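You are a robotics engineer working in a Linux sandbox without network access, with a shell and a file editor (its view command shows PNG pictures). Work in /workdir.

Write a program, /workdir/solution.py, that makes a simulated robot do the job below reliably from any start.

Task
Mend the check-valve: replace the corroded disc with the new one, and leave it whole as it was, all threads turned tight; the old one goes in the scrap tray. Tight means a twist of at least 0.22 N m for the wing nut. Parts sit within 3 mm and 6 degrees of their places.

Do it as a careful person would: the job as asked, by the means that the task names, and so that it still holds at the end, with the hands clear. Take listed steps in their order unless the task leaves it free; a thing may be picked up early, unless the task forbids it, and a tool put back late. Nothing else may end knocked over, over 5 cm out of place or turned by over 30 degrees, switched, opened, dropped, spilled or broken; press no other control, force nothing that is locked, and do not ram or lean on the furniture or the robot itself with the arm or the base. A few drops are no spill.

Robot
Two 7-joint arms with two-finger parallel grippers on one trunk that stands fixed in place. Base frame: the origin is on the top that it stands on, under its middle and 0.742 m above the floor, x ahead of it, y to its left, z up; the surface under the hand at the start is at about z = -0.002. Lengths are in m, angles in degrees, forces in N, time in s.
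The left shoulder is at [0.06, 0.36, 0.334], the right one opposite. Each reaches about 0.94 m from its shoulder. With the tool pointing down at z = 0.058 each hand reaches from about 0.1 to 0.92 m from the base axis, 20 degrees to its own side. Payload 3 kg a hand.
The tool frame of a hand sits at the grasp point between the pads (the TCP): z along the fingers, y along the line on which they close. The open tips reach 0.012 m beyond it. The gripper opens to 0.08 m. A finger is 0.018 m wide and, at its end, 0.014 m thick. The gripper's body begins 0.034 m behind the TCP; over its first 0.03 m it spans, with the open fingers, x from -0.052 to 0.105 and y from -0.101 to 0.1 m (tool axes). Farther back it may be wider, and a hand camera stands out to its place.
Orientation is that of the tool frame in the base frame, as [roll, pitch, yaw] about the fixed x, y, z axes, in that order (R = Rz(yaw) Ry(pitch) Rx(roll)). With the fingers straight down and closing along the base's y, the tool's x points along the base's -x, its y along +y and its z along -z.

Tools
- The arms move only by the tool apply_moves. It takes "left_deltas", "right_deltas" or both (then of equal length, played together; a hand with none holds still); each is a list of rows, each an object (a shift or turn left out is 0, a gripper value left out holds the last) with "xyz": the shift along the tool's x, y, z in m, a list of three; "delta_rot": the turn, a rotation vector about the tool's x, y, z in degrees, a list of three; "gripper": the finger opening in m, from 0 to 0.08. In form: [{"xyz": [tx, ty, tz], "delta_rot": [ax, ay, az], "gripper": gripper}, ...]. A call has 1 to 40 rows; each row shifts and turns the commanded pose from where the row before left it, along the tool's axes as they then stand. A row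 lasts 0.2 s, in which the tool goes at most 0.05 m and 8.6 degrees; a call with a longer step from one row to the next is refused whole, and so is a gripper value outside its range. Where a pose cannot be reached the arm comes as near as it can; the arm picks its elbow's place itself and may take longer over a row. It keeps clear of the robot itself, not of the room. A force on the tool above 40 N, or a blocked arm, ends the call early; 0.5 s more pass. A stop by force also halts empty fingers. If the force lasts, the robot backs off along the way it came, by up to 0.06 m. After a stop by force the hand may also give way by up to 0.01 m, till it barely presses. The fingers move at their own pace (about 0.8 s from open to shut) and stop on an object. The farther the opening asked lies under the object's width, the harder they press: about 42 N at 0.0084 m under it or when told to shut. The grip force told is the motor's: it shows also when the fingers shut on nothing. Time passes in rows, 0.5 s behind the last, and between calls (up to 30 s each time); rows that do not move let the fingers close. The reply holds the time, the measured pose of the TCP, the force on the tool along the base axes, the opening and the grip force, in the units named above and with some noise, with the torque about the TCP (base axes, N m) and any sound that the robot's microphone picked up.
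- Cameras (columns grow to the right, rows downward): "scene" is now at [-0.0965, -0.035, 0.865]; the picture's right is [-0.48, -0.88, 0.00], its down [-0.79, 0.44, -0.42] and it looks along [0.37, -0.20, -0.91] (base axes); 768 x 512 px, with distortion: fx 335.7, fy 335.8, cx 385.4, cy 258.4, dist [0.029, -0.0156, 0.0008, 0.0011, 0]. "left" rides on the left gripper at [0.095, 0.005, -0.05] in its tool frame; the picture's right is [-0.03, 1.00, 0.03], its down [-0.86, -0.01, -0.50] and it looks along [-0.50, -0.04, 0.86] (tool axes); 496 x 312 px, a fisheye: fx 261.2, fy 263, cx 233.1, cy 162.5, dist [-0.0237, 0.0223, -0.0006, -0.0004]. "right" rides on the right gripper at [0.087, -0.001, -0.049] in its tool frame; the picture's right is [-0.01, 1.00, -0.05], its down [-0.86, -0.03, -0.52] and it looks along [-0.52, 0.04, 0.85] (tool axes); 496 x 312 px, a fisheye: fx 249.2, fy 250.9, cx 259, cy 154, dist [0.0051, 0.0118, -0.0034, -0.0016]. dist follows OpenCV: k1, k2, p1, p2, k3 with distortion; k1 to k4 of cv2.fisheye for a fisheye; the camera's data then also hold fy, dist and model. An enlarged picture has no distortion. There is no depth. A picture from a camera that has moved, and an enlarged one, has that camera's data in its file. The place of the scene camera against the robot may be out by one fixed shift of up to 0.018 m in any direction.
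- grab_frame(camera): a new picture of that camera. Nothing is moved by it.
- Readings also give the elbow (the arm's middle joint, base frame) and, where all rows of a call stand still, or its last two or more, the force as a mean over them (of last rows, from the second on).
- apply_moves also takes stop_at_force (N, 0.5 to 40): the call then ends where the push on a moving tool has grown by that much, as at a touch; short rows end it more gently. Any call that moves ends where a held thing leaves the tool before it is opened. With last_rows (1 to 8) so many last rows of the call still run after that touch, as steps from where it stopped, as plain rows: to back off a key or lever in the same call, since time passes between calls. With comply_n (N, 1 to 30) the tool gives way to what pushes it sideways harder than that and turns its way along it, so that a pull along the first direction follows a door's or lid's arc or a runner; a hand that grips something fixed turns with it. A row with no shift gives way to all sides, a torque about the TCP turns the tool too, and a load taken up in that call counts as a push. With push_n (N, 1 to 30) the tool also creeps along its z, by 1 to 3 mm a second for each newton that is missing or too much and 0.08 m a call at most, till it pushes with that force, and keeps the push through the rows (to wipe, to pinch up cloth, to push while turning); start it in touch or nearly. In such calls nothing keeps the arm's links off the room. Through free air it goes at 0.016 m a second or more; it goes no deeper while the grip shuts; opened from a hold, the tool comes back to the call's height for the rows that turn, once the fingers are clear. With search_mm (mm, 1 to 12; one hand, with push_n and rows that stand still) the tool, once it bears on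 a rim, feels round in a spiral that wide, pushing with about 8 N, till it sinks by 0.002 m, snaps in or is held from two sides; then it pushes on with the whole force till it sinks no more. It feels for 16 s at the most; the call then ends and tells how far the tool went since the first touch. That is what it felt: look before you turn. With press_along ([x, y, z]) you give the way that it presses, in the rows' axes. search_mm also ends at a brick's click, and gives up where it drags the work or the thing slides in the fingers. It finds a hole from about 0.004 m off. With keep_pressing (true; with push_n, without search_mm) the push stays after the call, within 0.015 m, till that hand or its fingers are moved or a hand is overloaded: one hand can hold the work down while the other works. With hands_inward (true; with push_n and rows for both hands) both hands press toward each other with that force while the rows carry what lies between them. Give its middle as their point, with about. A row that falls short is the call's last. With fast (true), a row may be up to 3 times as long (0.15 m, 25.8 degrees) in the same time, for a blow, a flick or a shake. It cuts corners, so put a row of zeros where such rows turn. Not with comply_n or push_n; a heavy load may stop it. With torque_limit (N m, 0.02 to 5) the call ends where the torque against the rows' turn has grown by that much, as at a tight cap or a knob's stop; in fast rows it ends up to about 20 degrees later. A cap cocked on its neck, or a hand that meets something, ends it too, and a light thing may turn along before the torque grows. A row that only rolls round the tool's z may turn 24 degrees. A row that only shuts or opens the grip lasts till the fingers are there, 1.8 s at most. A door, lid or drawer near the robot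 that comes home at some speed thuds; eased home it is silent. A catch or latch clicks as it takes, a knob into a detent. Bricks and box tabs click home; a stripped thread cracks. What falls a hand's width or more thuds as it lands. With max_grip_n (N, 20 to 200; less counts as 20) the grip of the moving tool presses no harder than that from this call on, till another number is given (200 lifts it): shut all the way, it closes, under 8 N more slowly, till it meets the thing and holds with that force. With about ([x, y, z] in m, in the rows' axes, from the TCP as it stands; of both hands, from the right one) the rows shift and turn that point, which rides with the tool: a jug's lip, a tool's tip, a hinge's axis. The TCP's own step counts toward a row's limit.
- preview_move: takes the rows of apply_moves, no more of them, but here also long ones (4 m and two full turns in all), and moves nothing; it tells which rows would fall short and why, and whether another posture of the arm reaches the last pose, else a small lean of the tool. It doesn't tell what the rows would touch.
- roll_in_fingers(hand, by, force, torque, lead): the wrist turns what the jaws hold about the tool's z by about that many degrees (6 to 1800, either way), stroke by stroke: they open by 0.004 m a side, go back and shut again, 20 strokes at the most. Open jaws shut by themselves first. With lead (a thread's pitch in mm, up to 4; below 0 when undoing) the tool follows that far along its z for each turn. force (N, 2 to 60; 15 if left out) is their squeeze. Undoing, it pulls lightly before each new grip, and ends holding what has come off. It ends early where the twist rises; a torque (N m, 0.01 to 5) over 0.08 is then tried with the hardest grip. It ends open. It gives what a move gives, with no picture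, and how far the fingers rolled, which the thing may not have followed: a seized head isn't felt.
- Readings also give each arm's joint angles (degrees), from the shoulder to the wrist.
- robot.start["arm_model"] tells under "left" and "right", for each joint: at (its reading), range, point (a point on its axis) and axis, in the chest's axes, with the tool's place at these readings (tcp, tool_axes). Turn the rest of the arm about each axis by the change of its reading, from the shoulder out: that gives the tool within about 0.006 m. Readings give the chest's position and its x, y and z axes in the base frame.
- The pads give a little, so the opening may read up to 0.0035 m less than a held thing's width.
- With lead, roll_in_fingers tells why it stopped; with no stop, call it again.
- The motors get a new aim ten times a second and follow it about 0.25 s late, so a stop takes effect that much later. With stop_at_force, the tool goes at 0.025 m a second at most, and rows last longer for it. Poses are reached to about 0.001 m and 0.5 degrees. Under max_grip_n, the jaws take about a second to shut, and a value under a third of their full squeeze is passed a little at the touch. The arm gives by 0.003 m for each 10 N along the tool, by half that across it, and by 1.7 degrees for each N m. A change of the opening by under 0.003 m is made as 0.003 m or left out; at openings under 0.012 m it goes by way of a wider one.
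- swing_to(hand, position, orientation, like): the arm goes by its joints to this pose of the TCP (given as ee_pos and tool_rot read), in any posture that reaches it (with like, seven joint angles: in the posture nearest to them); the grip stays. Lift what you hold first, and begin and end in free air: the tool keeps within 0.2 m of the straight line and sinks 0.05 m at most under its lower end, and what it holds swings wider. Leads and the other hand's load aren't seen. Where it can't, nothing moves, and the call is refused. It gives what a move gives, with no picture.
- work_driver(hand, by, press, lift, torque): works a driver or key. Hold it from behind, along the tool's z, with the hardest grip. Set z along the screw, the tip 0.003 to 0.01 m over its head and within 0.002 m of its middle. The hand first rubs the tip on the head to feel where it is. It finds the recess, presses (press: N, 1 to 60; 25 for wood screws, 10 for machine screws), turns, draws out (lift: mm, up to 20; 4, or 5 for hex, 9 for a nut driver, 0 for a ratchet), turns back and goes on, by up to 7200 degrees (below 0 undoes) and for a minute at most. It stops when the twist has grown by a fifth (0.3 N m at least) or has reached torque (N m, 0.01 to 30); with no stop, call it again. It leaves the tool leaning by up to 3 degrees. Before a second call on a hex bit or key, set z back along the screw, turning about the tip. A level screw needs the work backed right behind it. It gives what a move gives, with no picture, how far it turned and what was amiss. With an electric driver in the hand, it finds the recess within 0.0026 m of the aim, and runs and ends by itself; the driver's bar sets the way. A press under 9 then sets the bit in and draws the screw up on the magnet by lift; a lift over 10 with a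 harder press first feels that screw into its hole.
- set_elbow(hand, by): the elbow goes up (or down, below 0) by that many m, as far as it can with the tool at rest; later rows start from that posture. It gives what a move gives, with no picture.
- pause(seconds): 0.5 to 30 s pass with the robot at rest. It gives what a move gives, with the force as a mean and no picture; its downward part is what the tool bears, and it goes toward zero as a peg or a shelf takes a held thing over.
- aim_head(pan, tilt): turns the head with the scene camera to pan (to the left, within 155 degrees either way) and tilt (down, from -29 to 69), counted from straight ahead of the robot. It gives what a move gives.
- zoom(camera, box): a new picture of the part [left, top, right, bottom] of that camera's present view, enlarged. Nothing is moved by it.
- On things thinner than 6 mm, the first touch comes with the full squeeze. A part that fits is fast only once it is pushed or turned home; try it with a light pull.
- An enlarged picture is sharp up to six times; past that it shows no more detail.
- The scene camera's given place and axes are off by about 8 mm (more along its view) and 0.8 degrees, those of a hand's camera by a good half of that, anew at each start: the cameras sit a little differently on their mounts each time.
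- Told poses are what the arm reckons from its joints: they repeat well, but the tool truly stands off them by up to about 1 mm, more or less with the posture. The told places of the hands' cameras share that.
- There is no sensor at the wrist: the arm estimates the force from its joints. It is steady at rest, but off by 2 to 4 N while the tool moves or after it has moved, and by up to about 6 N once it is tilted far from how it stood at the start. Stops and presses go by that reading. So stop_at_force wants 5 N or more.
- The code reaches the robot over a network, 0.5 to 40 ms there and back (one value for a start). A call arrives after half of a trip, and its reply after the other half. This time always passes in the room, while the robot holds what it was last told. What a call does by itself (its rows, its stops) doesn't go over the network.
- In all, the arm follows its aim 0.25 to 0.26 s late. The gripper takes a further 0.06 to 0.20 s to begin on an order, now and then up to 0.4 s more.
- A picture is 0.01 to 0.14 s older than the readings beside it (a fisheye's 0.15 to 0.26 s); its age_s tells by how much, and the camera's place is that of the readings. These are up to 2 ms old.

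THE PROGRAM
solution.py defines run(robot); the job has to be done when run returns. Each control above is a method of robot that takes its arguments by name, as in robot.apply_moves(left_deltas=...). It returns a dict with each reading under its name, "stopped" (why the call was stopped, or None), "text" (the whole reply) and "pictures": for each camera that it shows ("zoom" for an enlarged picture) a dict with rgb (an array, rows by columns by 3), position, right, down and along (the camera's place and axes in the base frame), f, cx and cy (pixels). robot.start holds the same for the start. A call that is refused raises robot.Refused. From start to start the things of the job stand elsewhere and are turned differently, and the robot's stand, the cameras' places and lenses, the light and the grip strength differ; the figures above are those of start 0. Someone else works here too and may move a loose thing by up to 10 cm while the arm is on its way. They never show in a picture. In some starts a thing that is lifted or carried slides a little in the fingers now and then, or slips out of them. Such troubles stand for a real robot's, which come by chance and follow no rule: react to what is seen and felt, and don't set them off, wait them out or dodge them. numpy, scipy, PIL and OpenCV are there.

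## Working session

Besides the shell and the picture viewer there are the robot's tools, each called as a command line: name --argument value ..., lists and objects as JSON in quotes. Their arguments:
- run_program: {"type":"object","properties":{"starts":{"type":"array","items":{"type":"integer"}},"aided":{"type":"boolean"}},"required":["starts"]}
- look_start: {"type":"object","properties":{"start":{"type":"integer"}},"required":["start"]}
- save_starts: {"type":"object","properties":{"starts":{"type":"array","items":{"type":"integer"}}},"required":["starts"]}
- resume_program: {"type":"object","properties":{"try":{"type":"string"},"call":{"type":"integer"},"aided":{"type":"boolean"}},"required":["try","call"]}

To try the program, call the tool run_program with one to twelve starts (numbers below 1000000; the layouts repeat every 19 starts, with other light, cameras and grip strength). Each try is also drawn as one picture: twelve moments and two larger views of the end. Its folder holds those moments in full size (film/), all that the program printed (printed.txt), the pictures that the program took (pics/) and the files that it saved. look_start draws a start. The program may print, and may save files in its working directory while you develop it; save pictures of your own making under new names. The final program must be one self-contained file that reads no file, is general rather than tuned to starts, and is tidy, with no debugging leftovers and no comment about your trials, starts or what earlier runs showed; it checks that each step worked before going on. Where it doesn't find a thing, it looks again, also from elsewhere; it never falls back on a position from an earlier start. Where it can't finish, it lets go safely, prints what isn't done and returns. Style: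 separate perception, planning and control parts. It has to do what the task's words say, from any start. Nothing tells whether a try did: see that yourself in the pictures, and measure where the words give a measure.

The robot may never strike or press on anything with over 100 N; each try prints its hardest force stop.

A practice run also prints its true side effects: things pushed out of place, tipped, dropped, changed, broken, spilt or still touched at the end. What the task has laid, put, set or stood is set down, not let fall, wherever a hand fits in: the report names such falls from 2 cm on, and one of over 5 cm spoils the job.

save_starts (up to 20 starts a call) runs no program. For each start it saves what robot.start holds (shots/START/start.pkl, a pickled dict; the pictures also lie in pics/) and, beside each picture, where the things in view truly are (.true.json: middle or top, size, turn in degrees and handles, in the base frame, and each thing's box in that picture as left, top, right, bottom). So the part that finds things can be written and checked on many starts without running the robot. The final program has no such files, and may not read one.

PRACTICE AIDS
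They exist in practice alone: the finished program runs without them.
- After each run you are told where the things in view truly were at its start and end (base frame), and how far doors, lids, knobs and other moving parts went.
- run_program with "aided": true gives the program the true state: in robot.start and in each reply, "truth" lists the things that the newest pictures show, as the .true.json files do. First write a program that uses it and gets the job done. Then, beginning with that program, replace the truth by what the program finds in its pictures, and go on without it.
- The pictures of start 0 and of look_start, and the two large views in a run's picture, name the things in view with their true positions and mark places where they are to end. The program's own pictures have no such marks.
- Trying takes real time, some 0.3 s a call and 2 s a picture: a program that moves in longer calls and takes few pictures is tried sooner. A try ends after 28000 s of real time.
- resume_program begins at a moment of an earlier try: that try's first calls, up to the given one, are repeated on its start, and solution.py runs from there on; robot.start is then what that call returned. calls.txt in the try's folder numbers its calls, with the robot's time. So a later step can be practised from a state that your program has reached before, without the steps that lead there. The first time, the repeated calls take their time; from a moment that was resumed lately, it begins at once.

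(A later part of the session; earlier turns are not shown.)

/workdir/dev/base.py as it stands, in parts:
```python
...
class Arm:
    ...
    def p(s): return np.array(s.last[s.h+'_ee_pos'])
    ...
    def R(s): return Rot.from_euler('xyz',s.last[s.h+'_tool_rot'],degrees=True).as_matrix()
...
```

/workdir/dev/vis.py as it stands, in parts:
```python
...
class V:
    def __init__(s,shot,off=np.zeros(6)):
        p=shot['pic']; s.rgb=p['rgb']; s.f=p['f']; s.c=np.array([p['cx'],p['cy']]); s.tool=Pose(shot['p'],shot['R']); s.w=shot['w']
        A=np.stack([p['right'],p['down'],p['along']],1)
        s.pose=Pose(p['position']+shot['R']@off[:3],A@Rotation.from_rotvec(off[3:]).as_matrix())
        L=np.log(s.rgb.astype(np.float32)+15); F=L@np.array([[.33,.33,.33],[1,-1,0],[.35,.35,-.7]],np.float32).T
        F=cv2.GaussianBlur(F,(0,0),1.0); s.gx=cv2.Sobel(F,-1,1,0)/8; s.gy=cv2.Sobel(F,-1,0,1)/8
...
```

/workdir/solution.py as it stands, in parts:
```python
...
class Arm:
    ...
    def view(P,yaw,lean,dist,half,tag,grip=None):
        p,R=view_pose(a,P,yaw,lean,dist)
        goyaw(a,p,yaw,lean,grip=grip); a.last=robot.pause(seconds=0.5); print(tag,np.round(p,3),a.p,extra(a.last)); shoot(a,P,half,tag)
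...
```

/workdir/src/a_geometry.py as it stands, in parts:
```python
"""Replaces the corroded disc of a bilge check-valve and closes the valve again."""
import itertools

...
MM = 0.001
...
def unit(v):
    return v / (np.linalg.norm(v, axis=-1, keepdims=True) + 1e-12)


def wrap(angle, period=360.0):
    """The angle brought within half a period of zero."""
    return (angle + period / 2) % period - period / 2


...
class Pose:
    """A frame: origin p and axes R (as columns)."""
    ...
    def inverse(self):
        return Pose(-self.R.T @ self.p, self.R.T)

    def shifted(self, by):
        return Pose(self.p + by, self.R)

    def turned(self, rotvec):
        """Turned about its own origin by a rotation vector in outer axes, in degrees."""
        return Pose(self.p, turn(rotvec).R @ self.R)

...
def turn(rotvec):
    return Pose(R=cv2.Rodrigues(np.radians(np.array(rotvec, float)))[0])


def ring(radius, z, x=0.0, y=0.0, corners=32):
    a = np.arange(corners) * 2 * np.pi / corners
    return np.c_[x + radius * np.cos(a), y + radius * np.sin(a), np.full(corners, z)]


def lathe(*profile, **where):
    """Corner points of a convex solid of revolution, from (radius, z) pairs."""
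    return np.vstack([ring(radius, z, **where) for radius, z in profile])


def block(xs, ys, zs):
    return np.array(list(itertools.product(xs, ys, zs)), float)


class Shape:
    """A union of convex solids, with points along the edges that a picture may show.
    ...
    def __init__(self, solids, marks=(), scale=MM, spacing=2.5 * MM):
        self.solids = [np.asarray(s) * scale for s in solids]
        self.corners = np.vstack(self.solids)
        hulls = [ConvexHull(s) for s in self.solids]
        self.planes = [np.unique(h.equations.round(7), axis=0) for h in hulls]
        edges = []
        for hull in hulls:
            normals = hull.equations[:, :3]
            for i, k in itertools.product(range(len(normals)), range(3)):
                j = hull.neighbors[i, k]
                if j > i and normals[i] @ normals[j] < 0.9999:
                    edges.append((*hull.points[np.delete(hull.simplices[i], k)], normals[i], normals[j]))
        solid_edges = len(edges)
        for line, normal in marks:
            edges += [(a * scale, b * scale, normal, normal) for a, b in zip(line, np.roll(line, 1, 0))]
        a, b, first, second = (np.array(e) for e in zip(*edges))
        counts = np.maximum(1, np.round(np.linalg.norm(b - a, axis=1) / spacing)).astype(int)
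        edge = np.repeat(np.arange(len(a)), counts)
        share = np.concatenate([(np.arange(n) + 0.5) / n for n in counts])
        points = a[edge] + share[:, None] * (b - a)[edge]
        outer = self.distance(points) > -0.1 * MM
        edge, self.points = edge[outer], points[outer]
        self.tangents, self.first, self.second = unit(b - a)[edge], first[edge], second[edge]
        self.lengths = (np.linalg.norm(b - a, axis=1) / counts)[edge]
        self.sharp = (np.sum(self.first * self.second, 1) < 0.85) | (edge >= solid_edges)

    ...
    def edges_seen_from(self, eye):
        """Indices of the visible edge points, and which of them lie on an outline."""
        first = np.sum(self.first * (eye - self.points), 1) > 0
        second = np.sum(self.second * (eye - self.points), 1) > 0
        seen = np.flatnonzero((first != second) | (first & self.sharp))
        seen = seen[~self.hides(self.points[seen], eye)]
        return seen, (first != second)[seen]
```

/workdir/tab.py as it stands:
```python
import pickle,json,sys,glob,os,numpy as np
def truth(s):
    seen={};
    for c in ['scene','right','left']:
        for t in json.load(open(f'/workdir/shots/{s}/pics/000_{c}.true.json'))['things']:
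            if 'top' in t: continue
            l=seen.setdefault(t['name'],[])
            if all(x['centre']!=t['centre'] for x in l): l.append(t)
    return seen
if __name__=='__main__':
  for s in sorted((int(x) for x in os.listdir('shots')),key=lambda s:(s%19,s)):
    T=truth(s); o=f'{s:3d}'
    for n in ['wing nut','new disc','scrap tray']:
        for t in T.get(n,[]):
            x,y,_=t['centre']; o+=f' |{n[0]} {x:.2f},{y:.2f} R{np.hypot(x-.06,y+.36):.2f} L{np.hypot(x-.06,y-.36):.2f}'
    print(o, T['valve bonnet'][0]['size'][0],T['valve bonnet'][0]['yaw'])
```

```bash
cd /workdir; python3 - <<'E'
s=open('src/a_geometry.py').read()
s=s.replace("        self.corners = np.vstack(self.solids)\n","""        self.corners = np.vstack(self.solids)
        self.middle = (self.corners.min(0) + self.corners.max(0)) / 2
        self.radius = np.linalg.norm(self.corners - self.middle, axis=1).max()
""")
s+='''

class Thing:
    """A shape at a place in the base frame, enlarged by size."""

    def __init__(self, shape, pose, size=1.0):
        self.shape, self.pose, self.size = shape, pose, size

    def at(self, pose):
        return Thing(self.shape, pose, self.size)

    def placed(self, points):
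        return self.pose(np.asarray(points) * self.size)

    def local(self, points):
        return (np.asarray(points) - self.pose.p) @ self.pose.R / self.size

    @property
    def middle(self):
        return self.placed(self.shape.middle)

    @property
    def radius(self):
        return self.shape.radius * self.size

    @property
    def foot(self):
        return self.placed(self.shape.corners)[:, 2].min()

    def distance(self, points):
        return self.shape.distance(self.local(np.atleast_2d(points))) * self.size

    def hides(self, points, eye):
        near = np.linalg.norm(np.cross(unit(points - eye), self.middle - eye), axis=1) < self.radius
        if near.any():
            near[near] = self.shape.hides(self.local(points[near]), self.local(eye))
        return near

    def comes_near(self, points, margin):
        points = points[np.linalg.norm(points - self.middle, axis=1) < self.radius + margin]
        return len(points) > 0 and self.distance(points).min() < margin

    def touches(self, other, margin):
        if np.linalg.norm(self.middle - other.middle) > self.radius + other.radius + margin:
            return False
        return (other.comes_near(self.placed(self.shape.points), margin)
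                or self.comes_near(other.placed(other.shape.points), margin))
'''
open('src/a_geometry.py','w').write(s)
E
cat > src/b_models.py <<'E'
from a_geometry import *
# ---------------------------------------------------------------------------
# Models. Lengths are in mm at size 1; each origin is the middle of the foot.
# ---------------------------------------------------------------------------

STUD_X = 56.3
DISC_SEAT, BONNET_SEAT, NUT_SEAT = 27.6, 68.4, 80.7
THREAD_LENGTH = 8.2
PITCH = 1.25 * MM
FINGER_TIP = 12 * MM


def lozenge(low, high):
    ends = [lathe((12.5, low), (12.5, high), x=x) for x in (-STUD_X, STUD_X)]
    return np.vstack([lathe((35, low), (35, high))] + ends)


def pipe(radius, start, end):
    return lathe((radius, start), (radius, end))[:, ::-1] + [0, 0, 33.9]


def bonnet_solids(z):
    return [lathe((23.5, z), (25, z + 6.5)), lozenge(z + 6.1, z + 12.1),
            lathe((14.5, z + 12.1), (14.5, z + 41), (11.6, z + 43.9))]


def wing(side):
    outline = [(6, 2.2), (11.7, 3.9), (17.5, 12.8), (17.5, 20.4), (14.6, 22.4), (9.7, 20.4), (5.7, 10.3)]
    return np.array([(side * x, y, z) for x, z in outline for y in (-2.2, 2.2)])


def tray_shape(length, width):
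    x, y, wall, height = length / 2, width / 2, 5 * MM, (0, TRAY_HEIGHT)
    walls = [block((s * x, s * (x - wall)), (-y, y), height) for s in (-1, 1)]
    walls += [block((-x, x), (s * y, s * (y - wall)), height) for s in (-1, 1)]
    return Shape(walls + [block((-x, x), (-y, y), (0, TRAY_FLOOR))], scale=1, spacing=8 * MM)


def leaflet_shape(width):
    """A card tent whose near foot runs along y."""
    corners = [(x, y, z) for x, z in ((0, 0), (0.1, 0.28), (0.2, 0)) for y in (-width / 2, width / 2)]
    return Shape([corners], scale=1, spacing=0.02)


BODY_SOLIDS = [block((-80.7, 80.7), (-48.6, 48.6), (0, 6.5)), lathe((34.6, 7.5), (34.6, 67.4)),
               lozenge(66.4, 73.9), pipe(17.5, -86.5, 86.5), pipe(32.7, 85.6, 94.1), pipe(32.7, -94.1, -85.6)]
BODY_SOLIDS += [lathe((3.9, 73.9), (3.9, 90.9), (2.1, 95.2), x=x, corners=16) for x in (-STUD_X, STUD_X)]
BODY = Shape(BODY_SOLIDS, [(ring(25.8, 74.4), Z), (ring(34, 74.4), Z)], spacing=4 * MM)
CLOSED_VALVE = Shape(BODY_SOLIDS + bonnet_solids(BONNET_SEAT)[1:], spacing=4 * MM)
BONNET = Shape(bonnet_solids(0), [(ring(4.8, 12.1, x=x, corners=16), Z) for x in (-STUD_X, STUD_X)])
NUT = Shape([lathe((8.25, 0.2), (8.25, 10.3)), wing(-1), wing(1)], [(ring(4.3, 10.3, corners=20), Z)],
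            spacing=1.3 * MM)
DISC = Shape([lathe((15.5, 0), (21, 13.4)), lathe((23.2, 13.2), (23.2, 18.1), (21.9, 19.8)),
              lathe((6.75, 19), (6.75, 66), (3.9, 71.8), corners=20)], spacing=2 * MM)
TRAY_HEIGHT, TRAY_FLOOR = 30 * MM, 4 * MM

FINGER = Shape([block((-9.5, 9.5), (0, 14.5), (-6, 12)),
                np.vstack([block((-9.5, 9.5), (8, 15), [-5]), block((-10.5, 10.5), (12, 27), (-20, -36))])],
               spacing=5 * MM)
PALM = Shape([np.vstack([block((-30, 30), (-102, 102), (-34, -125)), block((-52, 40), (-40, 40), (-34, -125))]),
              block((66, 114), (-26, 26), (-34, -85)), block((30, 100), (-15, 15), (-60, -130)),
              lathe((62, -120), (62, -295), corners=12)], spacing=15 * MM)
ARM_BASE = Shape([lathe((85, 0), (85, 420), corners=12)], spacing=40 * MM)
MAST = Shape([lathe((50, 0), (50, 900), corners=12)], spacing=40 * MM)


def hand_things(tool, opening):
    """The two fingers and the rest of the hand."""
    fingers = [Thing(FINGER, tool @ turn([0, 0, a]) @ Pose([0, opening / 2, 0])) for a in (0, 180)]
    return fingers + [Thing(PALM, tool)]


class Part(Thing):
    """A loose part of the valve; seat is its pose in the whole valve, pose None where it is not known."""

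    def __init__(self, name, shape, colour, valve, seat):
        self.name, self.colour = name, colour
        self.seat = valve.pose @ Pose(np.array(seat) * MM * valve.size)
        super().__init__(shape, self.seat, valve.size)


class World:
    """What is known about the bench."""

    def __init__(self):
        self.valve = self.leaflet = self.tray = None
        self.parts = []
        self.clutter = np.zeros((0, 3))
        self.bare = np.zeros((0, 3))

    @property
    def table(self):
        return self.valve.pose.p[2] if self.valve else 0.0

    def things(self, *without):
        known = [self.valve, self.leaflet, self.tray] + self.parts
        return [t for t in known if t is not None and t.pose is not None and t not in without]
E
cat > src/c_vision.py <<'E'
from b_models import *
# ---------------------------------------------------------------------------
# Perception: pictures, and shapes fitted to their edges
# ---------------------------------------------------------------------------

CONTRAST_AXES = np.array([[0.33, 0.33, 0.33], [1, -1, 0], [0.35, 0.35, -0.7]], np.float32)


def told_pose(picture):
    axes = np.stack([picture["right"], picture["down"], picture["along"]], 1)
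    return Pose(picture["position"], Rotation.from_matrix(axes).as_matrix())


class Camera:
    """A camera's lens, its seat on the tool, and how far it truly stands off its told pose."""

    def __init__(self, picture, tool=Pose()):
        self.mount = tool.inverse() @ told_pose(picture)
        self.error = Pose()
        self.calibrated = False
        self.f, self.centre = picture["f"], np.array([picture["cx"], picture["cy"]])
        self.fisheye = picture.get("model") == "fisheye"
        self.size = np.array(picture["rgb"].shape[1::-1])

    def box_round(self, point, radius, tool=Pose()):
        """The part of the camera's view that holds a ball round the point."""
        v = (tool @ self.mount @ self.error).inverse()(point)
        off_axis = min(np.arctan2(np.hypot(v[0], v[1]), v[2]), 1.2)
        middle = self.centre + self.f * unit(v[:2]) * (off_axis if self.fisheye else np.tan(off_axis))
        half = np.clip(self.f * np.arctan(radius / np.linalg.norm(v)), 42, 215)
        middle = np.clip(middle, 10, self.size - 10)
        return [int(c) for c in (*np.maximum(middle - half, 0), *np.minimum(middle + half, self.size))]


def gradients(rgb, blur):
    channels = np.log(cv2.GaussianBlur(rgb.astype(np.float32), (0, 0), blur) + 15) @ CONTRAST_AXES.T
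    return cv2.Sobel(channels, -1, 1, 0) / 8, cv2.Sobel(channels, -1, 0, 1) / 8


def edge_strength(gx, gy, nx, ny):
    """How much more the colour changes across an edge with this normal than along it."""
    across, along = gx * nx + gy * ny, gx * ny - gy * nx
    return np.maximum(np.linalg.norm(across, axis=-1) - 1.5 * np.linalg.norm(along, axis=-1), 0)


def belief(strength, half=0.025):
    return strength ** 2 / (strength ** 2 + half ** 2)


class View:
    """An enlarged (undistorted) picture; fingers are the hand's own, which stand in its way."""

    def __init__(self, picture, camera, fingers=()):
        self.rgb, self.camera, self.fingers = np.ascontiguousarray(picture["rgb"]), camera, list(fingers)
        self.told = told_pose(picture)
        self.f, self.centre = picture["f"], np.array([picture["cx"], picture["cy"]])
        self.size = np.array(self.rgb.shape[1::-1])
        self.gradients = gradients(self.rgb, 1.1)

    @property
    def pose(self):
        return self.told @ self.camera.error

    def project(self, points):
        v = self.pose.inverse()(points)
        return v[..., :2] / np.maximum(v[..., 2:], 1e-3) * self.f + self.centre

    def ray(self, pixels):
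        v = (np.asarray(pixels, float) - self.centre) / self.f
        return unit(np.concatenate([v, np.ones_like(v[..., :1])], -1) @ self.pose.R.T)

    def on_level(self, pixels, z):
        ray = self.ray(pixels)
        return self.pose.p + ray * (z - self.pose.p[2]) / np.minimum(ray[..., 2:], -0.05)

    def pixel_size(self, points):
        return np.maximum(self.pose.inverse()(points)[..., 2], 0.02) / self.f

    def shows(self, points, others=()):
        pixels = self.project(points)
        shown = np.all((pixels > 3) & (pixels < self.size - 4), axis=1)
        for other in (*self.fingers, *others):
            shown &= ~other.hides(points, self.pose.p)
        return shown

    def sample(self, image, points):
        columns, rows = np.clip(self.project(points).round(), 0, self.size - 1).astype(int).T
        return image[rows, columns]

    def silhouette(self, things):
        mask = np.zeros(self.rgb.shape[:2], np.uint8)
        for thing in things:
            for solid in thing.shape.solids:
                pixels = np.clip(self.project(thing.placed(solid)), -9999, 9999).round().astype(np.int32)
                cv2.fillConvexPoly(mask, cv2.convexHull(pixels), 1)
        return mask > 0

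    @functools.cached_property
    def colours(self):
        """Masks of the colours that tell the things apart."""
        smooth = cv2.GaussianBlur(self.rgb.astype(np.float32), (0, 0), 1.2)
        hue, saturation, value = cv2.split(cv2.cvtColor(smooth, cv2.COLOR_RGB2HSV))
        hue, lit = wrap(hue - 120) + 120, value > 12
        table = lit & (hue > 72) & (hue < 185) & (saturation > 0.08)
        table_value = np.median(value[table]) if table.any() else 80
        return {"red": lit & (hue > -35) & (hue < 26) & (saturation > 0.3),
                "brass": lit & (hue > 22) & (hue < 68) & (saturation > 0.38),
                "yellow": lit & (hue > 24) & (hue < 60) & (saturation > 0.55),
                "green": lit & (hue > 85) & (hue < 190) & (saturation > 0.2),
                "white": ~table & (saturation < 0.36) & (value > 0.9 * table_value),
                "table": table}


class Edges:
    """A thing's visible edge points, each matched to the nearest clear edge of a picture."""

    def __init__(self, view, thing, others, reach):
        seen, _ = thing.shape.edges_seen_from(thing.local(view.pose.p))
        shown = view.shows(thing.placed(thing.shape.points[seen]), others)
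        seen = seen[shown]
        self.view, self.points = view, thing.shape.points[seen]
        self.planes, self.weights, self.support, self.extent = np.zeros((0, 3)), np.zeros(0), 0.0, 0.0
        if len(seen) == 0:
            return
        points = thing.placed(self.points)
        pixels, size = view.project(points), view.pixel_size(points)
        along = view.project(points + 0.1 * MM * thing.shape.tangents[seen] @ thing.pose.R.T) - pixels
        lengths = np.linalg.norm(along, axis=1) * size / (0.1 * MM)
        across = unit(along)[:, ::-1] * [1, -1]
        width = np.maximum(reach / size, 1.0)
        count = int(np.clip(2.5 * np.median(width), 3, 40))
        steps = np.arange(-count, count + 1)
        probes = (pixels[:, None] + across[:, None] * steps[:, None]).astype(np.float32)
        gx, gy = (cv2.remap(g, probes, None, cv2.INTER_LINEAR) for g in view.gradients)
        strength = edge_strength(gx, gy, across[:, None, :1], across[:, None, 1:])
        before, here, after = strength[:, :-2], strength[:, 1:-1], strength[:, 2:]
        peaks = belief(here) * ((here > before) & (here >= after))
        merit = peaks * np.exp(-0.5 * (steps[1:-1] / width[:, None]) ** 2)
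        best = np.arange(len(seen)), merit.argmax(1)
        fine = 0.5 * (before - after)[best] / np.minimum((before + after - 2 * here)[best], -1e-9)
        found = pixels + across * (steps[1:-1][best[1]] + np.clip(fine, -0.5, 0.5))[:, None]
        self.planes = unit(np.c_[across * view.f, np.sum(across * (view.centre - found), 1)])
        self.weights = peaks[best] * lengths
        self.support = float(merit[best] @ lengths)
        self.extent = float(max(lengths.sum(), 0.25 * len(shown)))


def support(views, thing, others=()):
    """The share of the thing's edges that the pictures bear out."""
    edges = [Edges(view, thing, others, 0.5 * MM) for view in views]
    return sum(e.support for e in edges) / (sum(e.extent for e in edges) + 1e-9)


def adjust(thing, edges, freedom, reach, axes=np.eye(3)):
    """Moves the thing a step towards the matched edges.

    freedom holds the spreads of its shift (m) and turn (degrees) in the given axes and,
    optionally, of its size and of the shift and turn of the camera, which is corrected in place.
    """
    spread = np.zeros(13)
    spread[:len(freedom)] = freedom
    rows, misses = [], []
    for e in edges:
        eye, points = e.view.pose, thing.placed(e.points)
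        normals, arms, rays = e.planes @ eye.R.T, points - thing.pose.p, points - eye.p
        misses.append(np.sum(normals * rays, 1))
        rows.append(np.c_[normals @ axes, np.radians(np.cross(arms, normals)) @ axes, np.sum(normals * arms, 1),
                          -e.planes, -np.radians(np.cross(rays, normals)) @ eye.R])
    rows, misses = np.vstack(rows) * spread, np.concatenate(misses)
    trust, step = np.concatenate([e.weights for e in edges]) / MM ** 2, np.zeros(13)
    for _ in range(6):
        weights = trust / (1 + ((misses + rows @ step) / (0.6 * reach)) ** 2)
        step = -np.linalg.solve(rows.T @ (rows * weights[:, None]) + np.eye(13), rows.T @ (weights * misses))
    step *= spread
    camera = edges[0].view.camera
    camera.error = camera.error @ Pose(step[7:10]) @ turn(step[10:])
    pose = thing.pose.shifted(axes @ step[:3]).turned(axes @ step[3:6])
    return Thing(thing.shape, pose, thing.size * (1 + step[6]))


def fit(views, thing, others, freedom, reach=2 * MM, axes=np.eye(3)):
    """The thing drawn onto the pictures' edges from about reach away."""
    for r in np.geomspace(reach, 0.4 * MM, 7):
        thing = adjust(thing, [Edges(view, thing, others, r) for view in views], freedom, r, axes)
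    return thing


def best_fit(views, guesses, others, freedom, reach=2 * MM, axes=np.eye(3)):
    """The best of the fits that start from the guesses, and its support."""
    fits = [fit(views, guess, others, freedom, reach, axes) for guess in guesses]
    return max(((f, support(views, f, others)) for f in fits), key=lambda pair: pair[1], default=(None, 0.0))


def sweep(view, guesses, colour, others, span, keep):
    """Slides each guess level over the picture, up to span away; gives the best placed ones first."""
    middle = guesses[0].middle
    cell = max(guesses[0].radius / 45, 0.55 * MM, float(view.pixel_size(middle)))
    shrink = float(view.pixel_size(middle)) / cell
    gx, gy = gradients(cv2.resize(view.rgb, None, fx=shrink, fy=shrink, interpolation=cv2.INTER_AREA), 0.7)
    maps = [belief(edge_strength(gx, gy, np.cos(a), np.sin(a)), 0.04) for a in np.arange(12) * np.pi / 12]
    maps = [cv2.GaussianBlur(cv2.dilate(m.astype(np.float32), np.ones((2, 2))), (0, 0), 1.0) for m in maps]
    maps.append(cv2.resize(view.colours[colour].astype(np.float32), maps[0].shape[::-1],
                           interpolation=cv2.INTER_AREA))
    pad = int(span / cell) + 1
    windows = np.lib.stride_tricks.sliding_window_view(
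        np.pad(maps, ((0, 0), (pad, pad + 1), (pad, pad + 1))), (2 * pad + 1, 2 * pad + 1), axis=(1, 2))
    ranked = []
    for guess in guesses:
        seen, _ = guess.shape.edges_seen_from(guess.local(view.pose.p))
        seen = seen[::len(seen) // 150 + 1]
        shown = seen[view.shows(guess.placed(guess.shape.points[seen]), others)]
        if len(shown) < 0.25 * len(seen):
            continue
        points = guess.placed(guess.shape.points[shown])
        pixels = view.project(points)
        along = view.project(points + 0.1 * MM * guess.shape.tangents[shown] @ guess.pose.R.T) - pixels
        normal = np.round(np.arctan2(-along[:, 0], along[:, 1]) * 12 / np.pi).astype(int) % 12
        columns, rows = (pixels * shrink).astype(int).T
        lengths = np.linalg.norm(along, axis=1)
        merit = np.tensordot(lengths / lengths.sum(), windows[normal, rows, columns], 1)
        merit += 0.4 * windows[-1, rows, columns].mean(0)
        shift = (np.array(np.unravel_index(merit.argmax(), merit.shape))[::-1] - pad) / shrink
        place = view.on_level(view.project(guess.middle) + shift, guess.middle[2])
        ranked.append((merit.max(), guess.at(guess.pose.shifted(place - guess.middle))))
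    return [guess for _, guess in sorted(ranked, key=lambda pair: -pair[0])[:keep]]


def grown(mask, pixels):
    """The mask widened, or narrowed where pixels is below zero."""
    disk = cv2.getStructuringElement(cv2.MORPH_ELLIPSE, (2 * int(abs(pixels)) + 1,) * 2)
    return (cv2.dilate if pixels > 0 else cv2.erode)(mask.astype(np.uint8), disk) > 0


def patches(view, mask, z, least, most):
    """Connected patches of the mask with an area (m^2, at height z) in the range: (mask, middle), largest first."""
    count, labels, stats, centres = cv2.connectedComponentsWithStats(mask.astype(np.uint8))
    middles = view.on_level(centres, z)
    areas = stats[:, cv2.CC_STAT_AREA] * view.pixel_size(middles) ** 2
    return [(labels == i, middles[i]) for i in np.argsort(-areas) if i > 0 and least < areas[i] < most]
E
sed -i 's/^import itertools/import functools\nimport itertools/' src/a_geometry.py
cat > dev/t4.py <<'E'
import sys,pickle; sys.path[:0]=['/workdir/src','/workdir/dev','/workdir']
from c_vision import *
from tab import truth
for s in range(39):
    d=pickle.load(open(f'/workdir/shots/{s}/start.pkl','rb')); p=d['pictures']['scene']; v=View(p,Camera(p)); T=truth(s)
    hsv=cv2.cvtColor(cv2.GaussianBlur(v.rgb.astype(np.float32),(0,0),1),cv2.COLOR_RGB2HSV); hsv[...,0]=wrap(hsv[...,0]-120)+120
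    def m(n,f=.25):
        b=T[n][0]['box']; cx,cy=(b[0]+b[2])/2,(b[1]+b[3])/2; w,h=(b[2]-b[0])*f/2+1,(b[3]-b[1])*f/2+1
        return np.median(hsv[int(cy-h):int(cy+h),int(cx-w):int(cx+w)].reshape(-1,3),0)
    tb=np.median(v.sample(hsv,block(np.arange(.12,.4,.02),np.arange(-.1,.1,.02),[0])),0)
    b=T['valve leaflet'][0]['box']; L=hsv[(b[1]+b[3])//2:(b[1]+b[3])//2+30,(b[0]+b[2])//2-30:(b[0]+b[2])//2+30].reshape(-1,3); L=np.median(L[L[:,2]>np.percentile(L[:,2],70)],0)
    print(s,*[f'{n} {x[0]:.0f} {x[1]:.2f} {x[2]:.0f} |' for n,x in (('tab',tb),('bon',m('valve bonnet')),('disc',m('new disc',.5)),('leaf',L))],end='\n' if s%2 else '    ')
E
python3 dev/t4.py
```

```text
0 tab 163 0.24 96 | bon -2 0.61 82 | disc 48 0.51 94 | leaf 144 0.06 163 |    1 tab 137 0.20 87 | bon 5 0.75 86 | disc 31 0.72 82 | leaf 27 0.15 165 |
2 tab 99 0.20 83 | bon 18 0.78 94 | disc 40 0.68 89 | leaf 39 0.15 173 |    3 tab 85 0.26 107 | bon -2 0.62 128 | disc 37 0.68 91 | leaf 35 0.26 185 |
4 tab 103 0.14 77 | bon 0 0.64 78 | disc 34 0.72 97 | leaf 19 0.18 187 |    5 tab 93 0.29 85 | bon 6 0.71 87 | disc 43 0.76 90 | leaf 54 0.18 211 |
6 tab 108 0.23 85 | bon 19 0.80 96 | disc 37 0.60 101 | leaf 56 0.12 168 |    7 tab 105 0.20 84 | bon 1 0.69 86 | disc 32 0.62 136 | leaf 28 0.18 190 |
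8 tab 139 0.19 71 | bon -0 0.70 72 | disc 37 0.70 71 | leaf 17 0.06 148 |    9 tab 96 0.18 73 | bon 8 0.70 85 | disc 26 0.60 96 | leaf 29 0.24 152 |
10 tab 151 0.27 87 | bon 12 0.75 105 | disc 43 0.63 129 | leaf 208 0.01 159 |    11 tab 101 0.17 68 | bon -5 0.66 75 | disc 26 0.60 77 | leaf 24 0.12 131 |
12 tab 94 0.25 107 | bon 19 0.80 72 | disc 46 0.64 125 | leaf 47 0.20 173 |    13 tab 103 0.22 86 | bon 5 0.69 77 | disc 35 0.63 109 | leaf 50 0.12 153 |
14 tab 107 0.15 82 | bon 10 0.66 80 | disc 35 0.59 88 | leaf 28 0.15 170 |    15 tab 124 0.21 81 | bon 15 0.75 88 | disc 40 0.68 136 | leaf 53 0.11 172 |
16 tab 134 0.17 79 | bon 11 0.76 82 | disc 38 0.80 84 | leaf 23 0.16 177 |    17 tab 97 0.25 99 | bon 17 0.87 86 | disc 39 0.59 77 | leaf 52 0.16 156 |
18 tab 73 0.20 126 | bon 7 0.75 157 | disc 32 0.62 177 | leaf 35 0.22 238 |    19 tab 119 0.22 80 | bon 6 0.68 113 | disc 32 0.69 120 | leaf 37 0.17 181 |
20 tab 76 0.22 74 | bon 7 0.79 90 | disc 31 0.77 81 | leaf 21 0.27 165 |    21 tab 89 0.31 116 | bon -4 0.68 132 | disc 27 0.73 153 | leaf 30 0.21 242 |
22 tab 129 0.28 92 | bon 15 0.75 83 | disc 42 0.70 83 | leaf 113 0.07 152 |    23 tab 80 0.26 89 | bon 4 0.78 73 | disc 27 0.66 102 | leaf 33 0.26 184 |
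24 tab 107 0.26 90 | bon 0 0.69 103 | disc 38 0.65 84 | leaf 51 0.11 165 |    25 tab 87 0.25 101 | bon 10 0.83 102 | disc 29 0.79 131 | leaf 30 0.27 215 |
26 tab 87 0.20 69 | bon 14 0.83 84 | disc 34 0.65 104 | leaf 44 0.18 155 |    27 tab 70 0.21 78 | bon 9 0.71 94 | disc 30 0.68 124 | leaf 27 0.21 182 |
28 tab 124 0.25 81 | bon 1 0.67 69 | disc 37 0.69 66 | leaf 43 0.10 127 |    29 tab 129 0.17 94 | bon -2 0.59 97 | disc 29 0.56 115 | leaf -13 0.07 171 |
30 tab 99 0.25 70 | bon 9 0.81 91 | disc 31 0.75 80 | leaf 39 0.25 175 |    31 tab 109 0.21 137 | bon 15 0.73 100 | disc 47 0.59 175 | leaf 55 0.19 190 |
32 tab 156 0.23 78 | bon 11 0.69 70 | disc 48 0.59 85 | leaf 153 0.04 171 |    33 tab 121 0.18 94 | bon 16 0.82 99 | disc 41 0.70 96 | leaf 42 0.15 170 |
34 tab 62 0.19 70 | bon 15 0.86 86 | disc 30 0.72 140 | leaf 19 0.26 180 |    35 tab 107 0.16 85 | bon 1 0.73 85 | disc 36 0.79 95 | leaf 19 0.20 211 |
36 tab 119 0.17 87 | bon 11 0.73 89 | disc 36 0.59 87 | leaf 2 0.06 179 |    37 tab 104 0.18 75 | bon 5 0.70 84 | disc 38 0.70 119 | leaf 28 0.18 155 |
38 tab 139 0.18 83 | bon -2 0.69 92 | disc 40 0.69 101 | leaf 17 0.09 152 |    
```

```bash
cd /workdir && ls -la . src dev runs && cat src/a_geometry.py
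```

```text
.:
total 48
drwxr-xr-x  8 agent agent 4096 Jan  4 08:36 .
drwxr-xr-x 22 root  root  4096 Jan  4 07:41 ..
drwxr-xr-x  2 agent agent 4096 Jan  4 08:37 dev
drwxr-xr-x  2 agent agent 4096 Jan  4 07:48 pics
drwxr-xr-x 12 agent agent 4096 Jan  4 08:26 runs
drwxr-xr-x 41 agent agent 4096 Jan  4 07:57 shots
-rw-r--r--  1 agent agent 6903 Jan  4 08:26 solution.py
drwxr-xr-x  2 agent agent 4096 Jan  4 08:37 src
drwxr-xr-x  3 agent agent 4096 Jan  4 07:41 start0
-rw-r--r--  1 agent agent  772 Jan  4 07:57 tab.py

dev:
total 60
drwxr-xr-x 2 agent agent 4096 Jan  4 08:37 .
drwxr-xr-x 8 agent agent 4096 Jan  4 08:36 ..
-rw-r--r-- 1 agent agent 2572 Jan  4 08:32 ba.py
-rw-r--r-- 1 agent agent 5658 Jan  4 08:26 base.py
-rw-r--r-- 1 agent agent  856 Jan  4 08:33 body.pkl
-rw-r--r-- 1 agent agent 5317 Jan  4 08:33 mfit.py
-rw-r--r-- 1 agent agent  690 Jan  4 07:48 mont.py
-rw-r--r-- 1 agent agent  176 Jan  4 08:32 off13.npy
-rw-r--r-- 1 agent agent  815 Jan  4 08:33 t1.py
-rw-r--r-- 1 agent agent 1223 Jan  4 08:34 t2.py
-rw-r--r-- 1 agent agent  360 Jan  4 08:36 t3.py
-rw-r--r-- 1 agent agent 1036 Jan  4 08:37 t4.py
-rw-r--r-- 1 agent agent 1994 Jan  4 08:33 vis.py

runs:
total 48
drwxr-xr-x 12 agent agent 4096 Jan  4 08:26 .
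drwxr-xr-x  8 agent agent 4096 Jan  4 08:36 ..
drwxr-xr-x  3 agent agent 4096 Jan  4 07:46 002_start1
drwxr-xr-x  4 agent agent 4096 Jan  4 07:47 003_start2
drwxr-xr-x  4 agent agent 4096 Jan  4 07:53 004_start0
drwxr-xr-x  4 agent agent 4096 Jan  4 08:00 006_start13
drwxr-xr-x  4 agent agent 4096 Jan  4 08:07 007_start13
drwxr-xr-x  4 agent agent 4096 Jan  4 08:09 008_start13
drwxr-xr-x  3 agent agent 4096 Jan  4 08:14 009_start13
drwxr-xr-x  3 agent agent 4096 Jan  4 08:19 010_start13
drwxr-xr-x  4 agent agent 4096 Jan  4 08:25 011_start13
drwxr-xr-x  4 agent agent 4096 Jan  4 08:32 012_start13

src:
total 40
drwxr-xr-x 2 agent agent  4096 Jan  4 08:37 .
drwxr-xr-x 8 agent agent  4096 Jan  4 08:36 ..
-rw-r--r-- 1 agent agent  7215 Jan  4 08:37 a_geometry.py
-rw-r--r-- 1 agent agent  4303 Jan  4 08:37 b_models.py
-rw-r--r-- 1 agent agent 12336 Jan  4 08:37 c_vision.py
"""Replaces the corroded disc of a bilge check-valve and closes the valve again."""
import functools
import itertools

import cv2
import numpy as np
from scipy.spatial import ConvexHull
from scipy.spatial.transform import Rotation

MM = 0.001
X, Y, Z = np.eye(3)


# ---------------------------------------------------------------------------
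# Geometry
# ---------------------------------------------------------------------------

def unit(v):
    return v / (np.linalg.norm(v, axis=-1, keepdims=True) + 1e-12)


def wrap(angle, period=360.0):
    """The angle brought within half a period of zero."""
    return (angle + period / 2) % period - period / 2


def heading(v):
    return float(np.degrees(np.arctan2(v[1], v[0])))


def angle_between(a, b):
    return float(np.degrees(np.arccos(np.clip(unit(a) @ unit(b), -1, 1))))


def flat_distance(a, b):
    return float(np.hypot(a[0] - b[0], a[1] - b[1]))


class Pose:
    """A frame: origin p and axes R (as columns)."""

    def __init__(self, p=(0, 0, 0), R=np.eye(3)):
        self.p, self.R = np.array(p, float), np.array(R, float)

    def __matmul__(self, other):
        return Pose(self.p + self.R @ other.p, self.R @ other.R)

    def __call__(self, points):
        return np.asarray(points, float) @ self.R.T + self.p

    def inverse(self):
        return Pose(-self.R.T @ self.p, self.R.T)

    def shifted(self, by):
        return Pose(self.p + by, self.R)

    def turned(self, rotvec):
        """Turned about its own origin by a rotation vector in outer axes, in degrees."""
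        return Pose(self.p, turn(rotvec).R @ self.R)

    def rotvec_to(self, other):
        return Rotation.from_matrix(self.R.T @ other.R).as_rotvec(degrees=True)

    def towards(self, other, share):
        return (self @ turn(share * self.rotvec_to(other))).shifted(share * (other.p - self.p))

    @property
    def yaw(self):
        return heading(self.R[:, 0])

    @property
    def tilt(self):
        return angle_between(self.R[:, 2], Z)


def turn(rotvec):
    return Pose(R=cv2.Rodrigues(np.radians(np.array(rotvec, float)))[0])


def ring(radius, z, x=0.0, y=0.0, corners=32):
    a = np.arange(corners) * 2 * np.pi / corners
    return np.c_[x + radius * np.cos(a), y + radius * np.sin(a), np.full(corners, z)]


def lathe(*profile, **where):
    """Corner points of a convex solid of revolution, from (radius, z) pairs."""
    return np.vstack([ring(radius, z, **where) for radius, z in profile])


def block(xs, ys, zs):
    return np.array(list(itertools.product(xs, ys, zs)), float)


class Shape:
    """A union of convex solids, with points along the edges that a picture may show.

    marks are closed lines drawn on faces, given as (points, normal of the face).
    """

    def __init__(self, solids, marks=(), scale=MM, spacing=2.5 * MM):
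        self.solids = [np.asarray(s) * scale for s in solids]
        self.corners = np.vstack(self.solids)
        self.middle = (self.corners.min(0) + self.corners.max(0)) / 2
        self.radius = np.linalg.norm(self.corners - self.middle, axis=1).max()
        hulls = [ConvexHull(s) for s in self.solids]
        self.planes = [np.unique(h.equations.round(7), axis=0) for h in hulls]
        edges = []
        for hull in hulls:
            normals = hull.equations[:, :3]
            for i, k in itertools.product(range(len(normals)), range(3)):
                j = hull.neighbors[i, k]
                if j > i and normals[i] @ normals[j] < 0.9999:
                    edges.append((*hull.points[np.delete(hull.simplices[i], k)], normals[i], normals[j]))
        solid_edges = len(edges)
        for line, normal in marks:
            edges += [(a * scale, b * scale, normal, normal) for a, b in zip(line, np.roll(line, 1, 0))]
        a, b, first, second = (np.array(e) for e in zip(*edges))
        counts = np.maximum(1, np.round(np.linalg.norm(b - a, axis=1) / spacing)).astype(int)
        edge = np.repeat(np.arange(len(a)), counts)
        share = np.concatenate([(np.arange(n) + 0.5) / n for n in counts])
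        points = a[edge] + share[:, None] * (b - a)[edge]
        outer = self.distance(points) > -0.1 * MM
        edge, self.points = edge[outer], points[outer]
        self.tangents, self.first, self.second = unit(b - a)[edge], first[edge], second[edge]
        self.lengths = (np.linalg.norm(b - a, axis=1) / counts)[edge]
        self.sharp = (np.sum(self.first * self.second, 1) < 0.85) | (edge >= solid_edges)

    def distance(self, points):
        """A lower bound of the points' distance from the shape; negative inside."""
        return np.min([(points @ p[:, :3].T + p[:, 3]).max(1) for p in self.planes], axis=0)

    def hides(self, points, eye):
        """Which of the points the shape hides from the eye."""
        hidden = np.zeros(len(points), bool)
        for planes in self.planes:
            room = -(planes[:, :3] @ eye + planes[:, 3] + 0.15 * MM)
            rate = (points - eye) @ planes[:, :3].T + 1e-12
            share = room / rate
            enter = np.where(rate < 0, share, 0).max(1, initial=0)
            hidden |= enter < np.where(rate > 0, share, 1).min(1, initial=1)
        return hidden

    def edges_seen_from(self, eye):
        """Indices of the visible edge points, and which of them lie on an outline."""
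        first = np.sum(self.first * (eye - self.points), 1) > 0
        second = np.sum(self.second * (eye - self.points), 1) > 0
        seen = np.flatnonzero((first != second) | (first & self.sharp))
        seen = seen[~self.hides(self.points[seen], eye)]
        return seen, (first != second)[seen]


class Thing:
    """A shape at a place in the base frame, enlarged by size."""

    def __init__(self, shape, pose, size=1.0):
        self.shape, self.pose, self.size = shape, pose, size

    def at(self, pose):
        return Thing(self.shape, pose, self.size)

    def placed(self, points):
        return self.pose(np.asarray(points) * self.size)

    def local(self, points):
        return (np.asarray(points) - self.pose.p) @ self.pose.R / self.size

    @property
    def middle(self):
        return self.placed(self.shape.middle)

    @property
    def radius(self):
        return self.shape.radius * self.size

    @property
    def foot(self):
        return self.placed(self.shape.corners)[:, 2].min()

    def distance(self, points):
        return self.shape.distance(self.local(np.atleast_2d(points))) * self.size

    def hides(self, points, eye):
        near = np.linalg.norm(np.cross(unit(points - eye), self.middle - eye), axis=1) < self.radius
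        if near.any():
            near[near] = self.shape.hides(self.local(points[near]), self.local(eye))
        return near

    def comes_near(self, points, margin):
        points = points[np.linalg.norm(points - self.middle, axis=1) < self.radius + margin]
        return len(points) > 0 and self.distance(points).min() < margin

    def touches(self, other, margin):
        if np.linalg.norm(self.middle - other.middle) > self.radius + other.radius + margin:
            return False
        return (other.comes_near(self.placed(self.shape.points), margin)
                or self.comes_near(other.placed(other.shape.points), margin))
```

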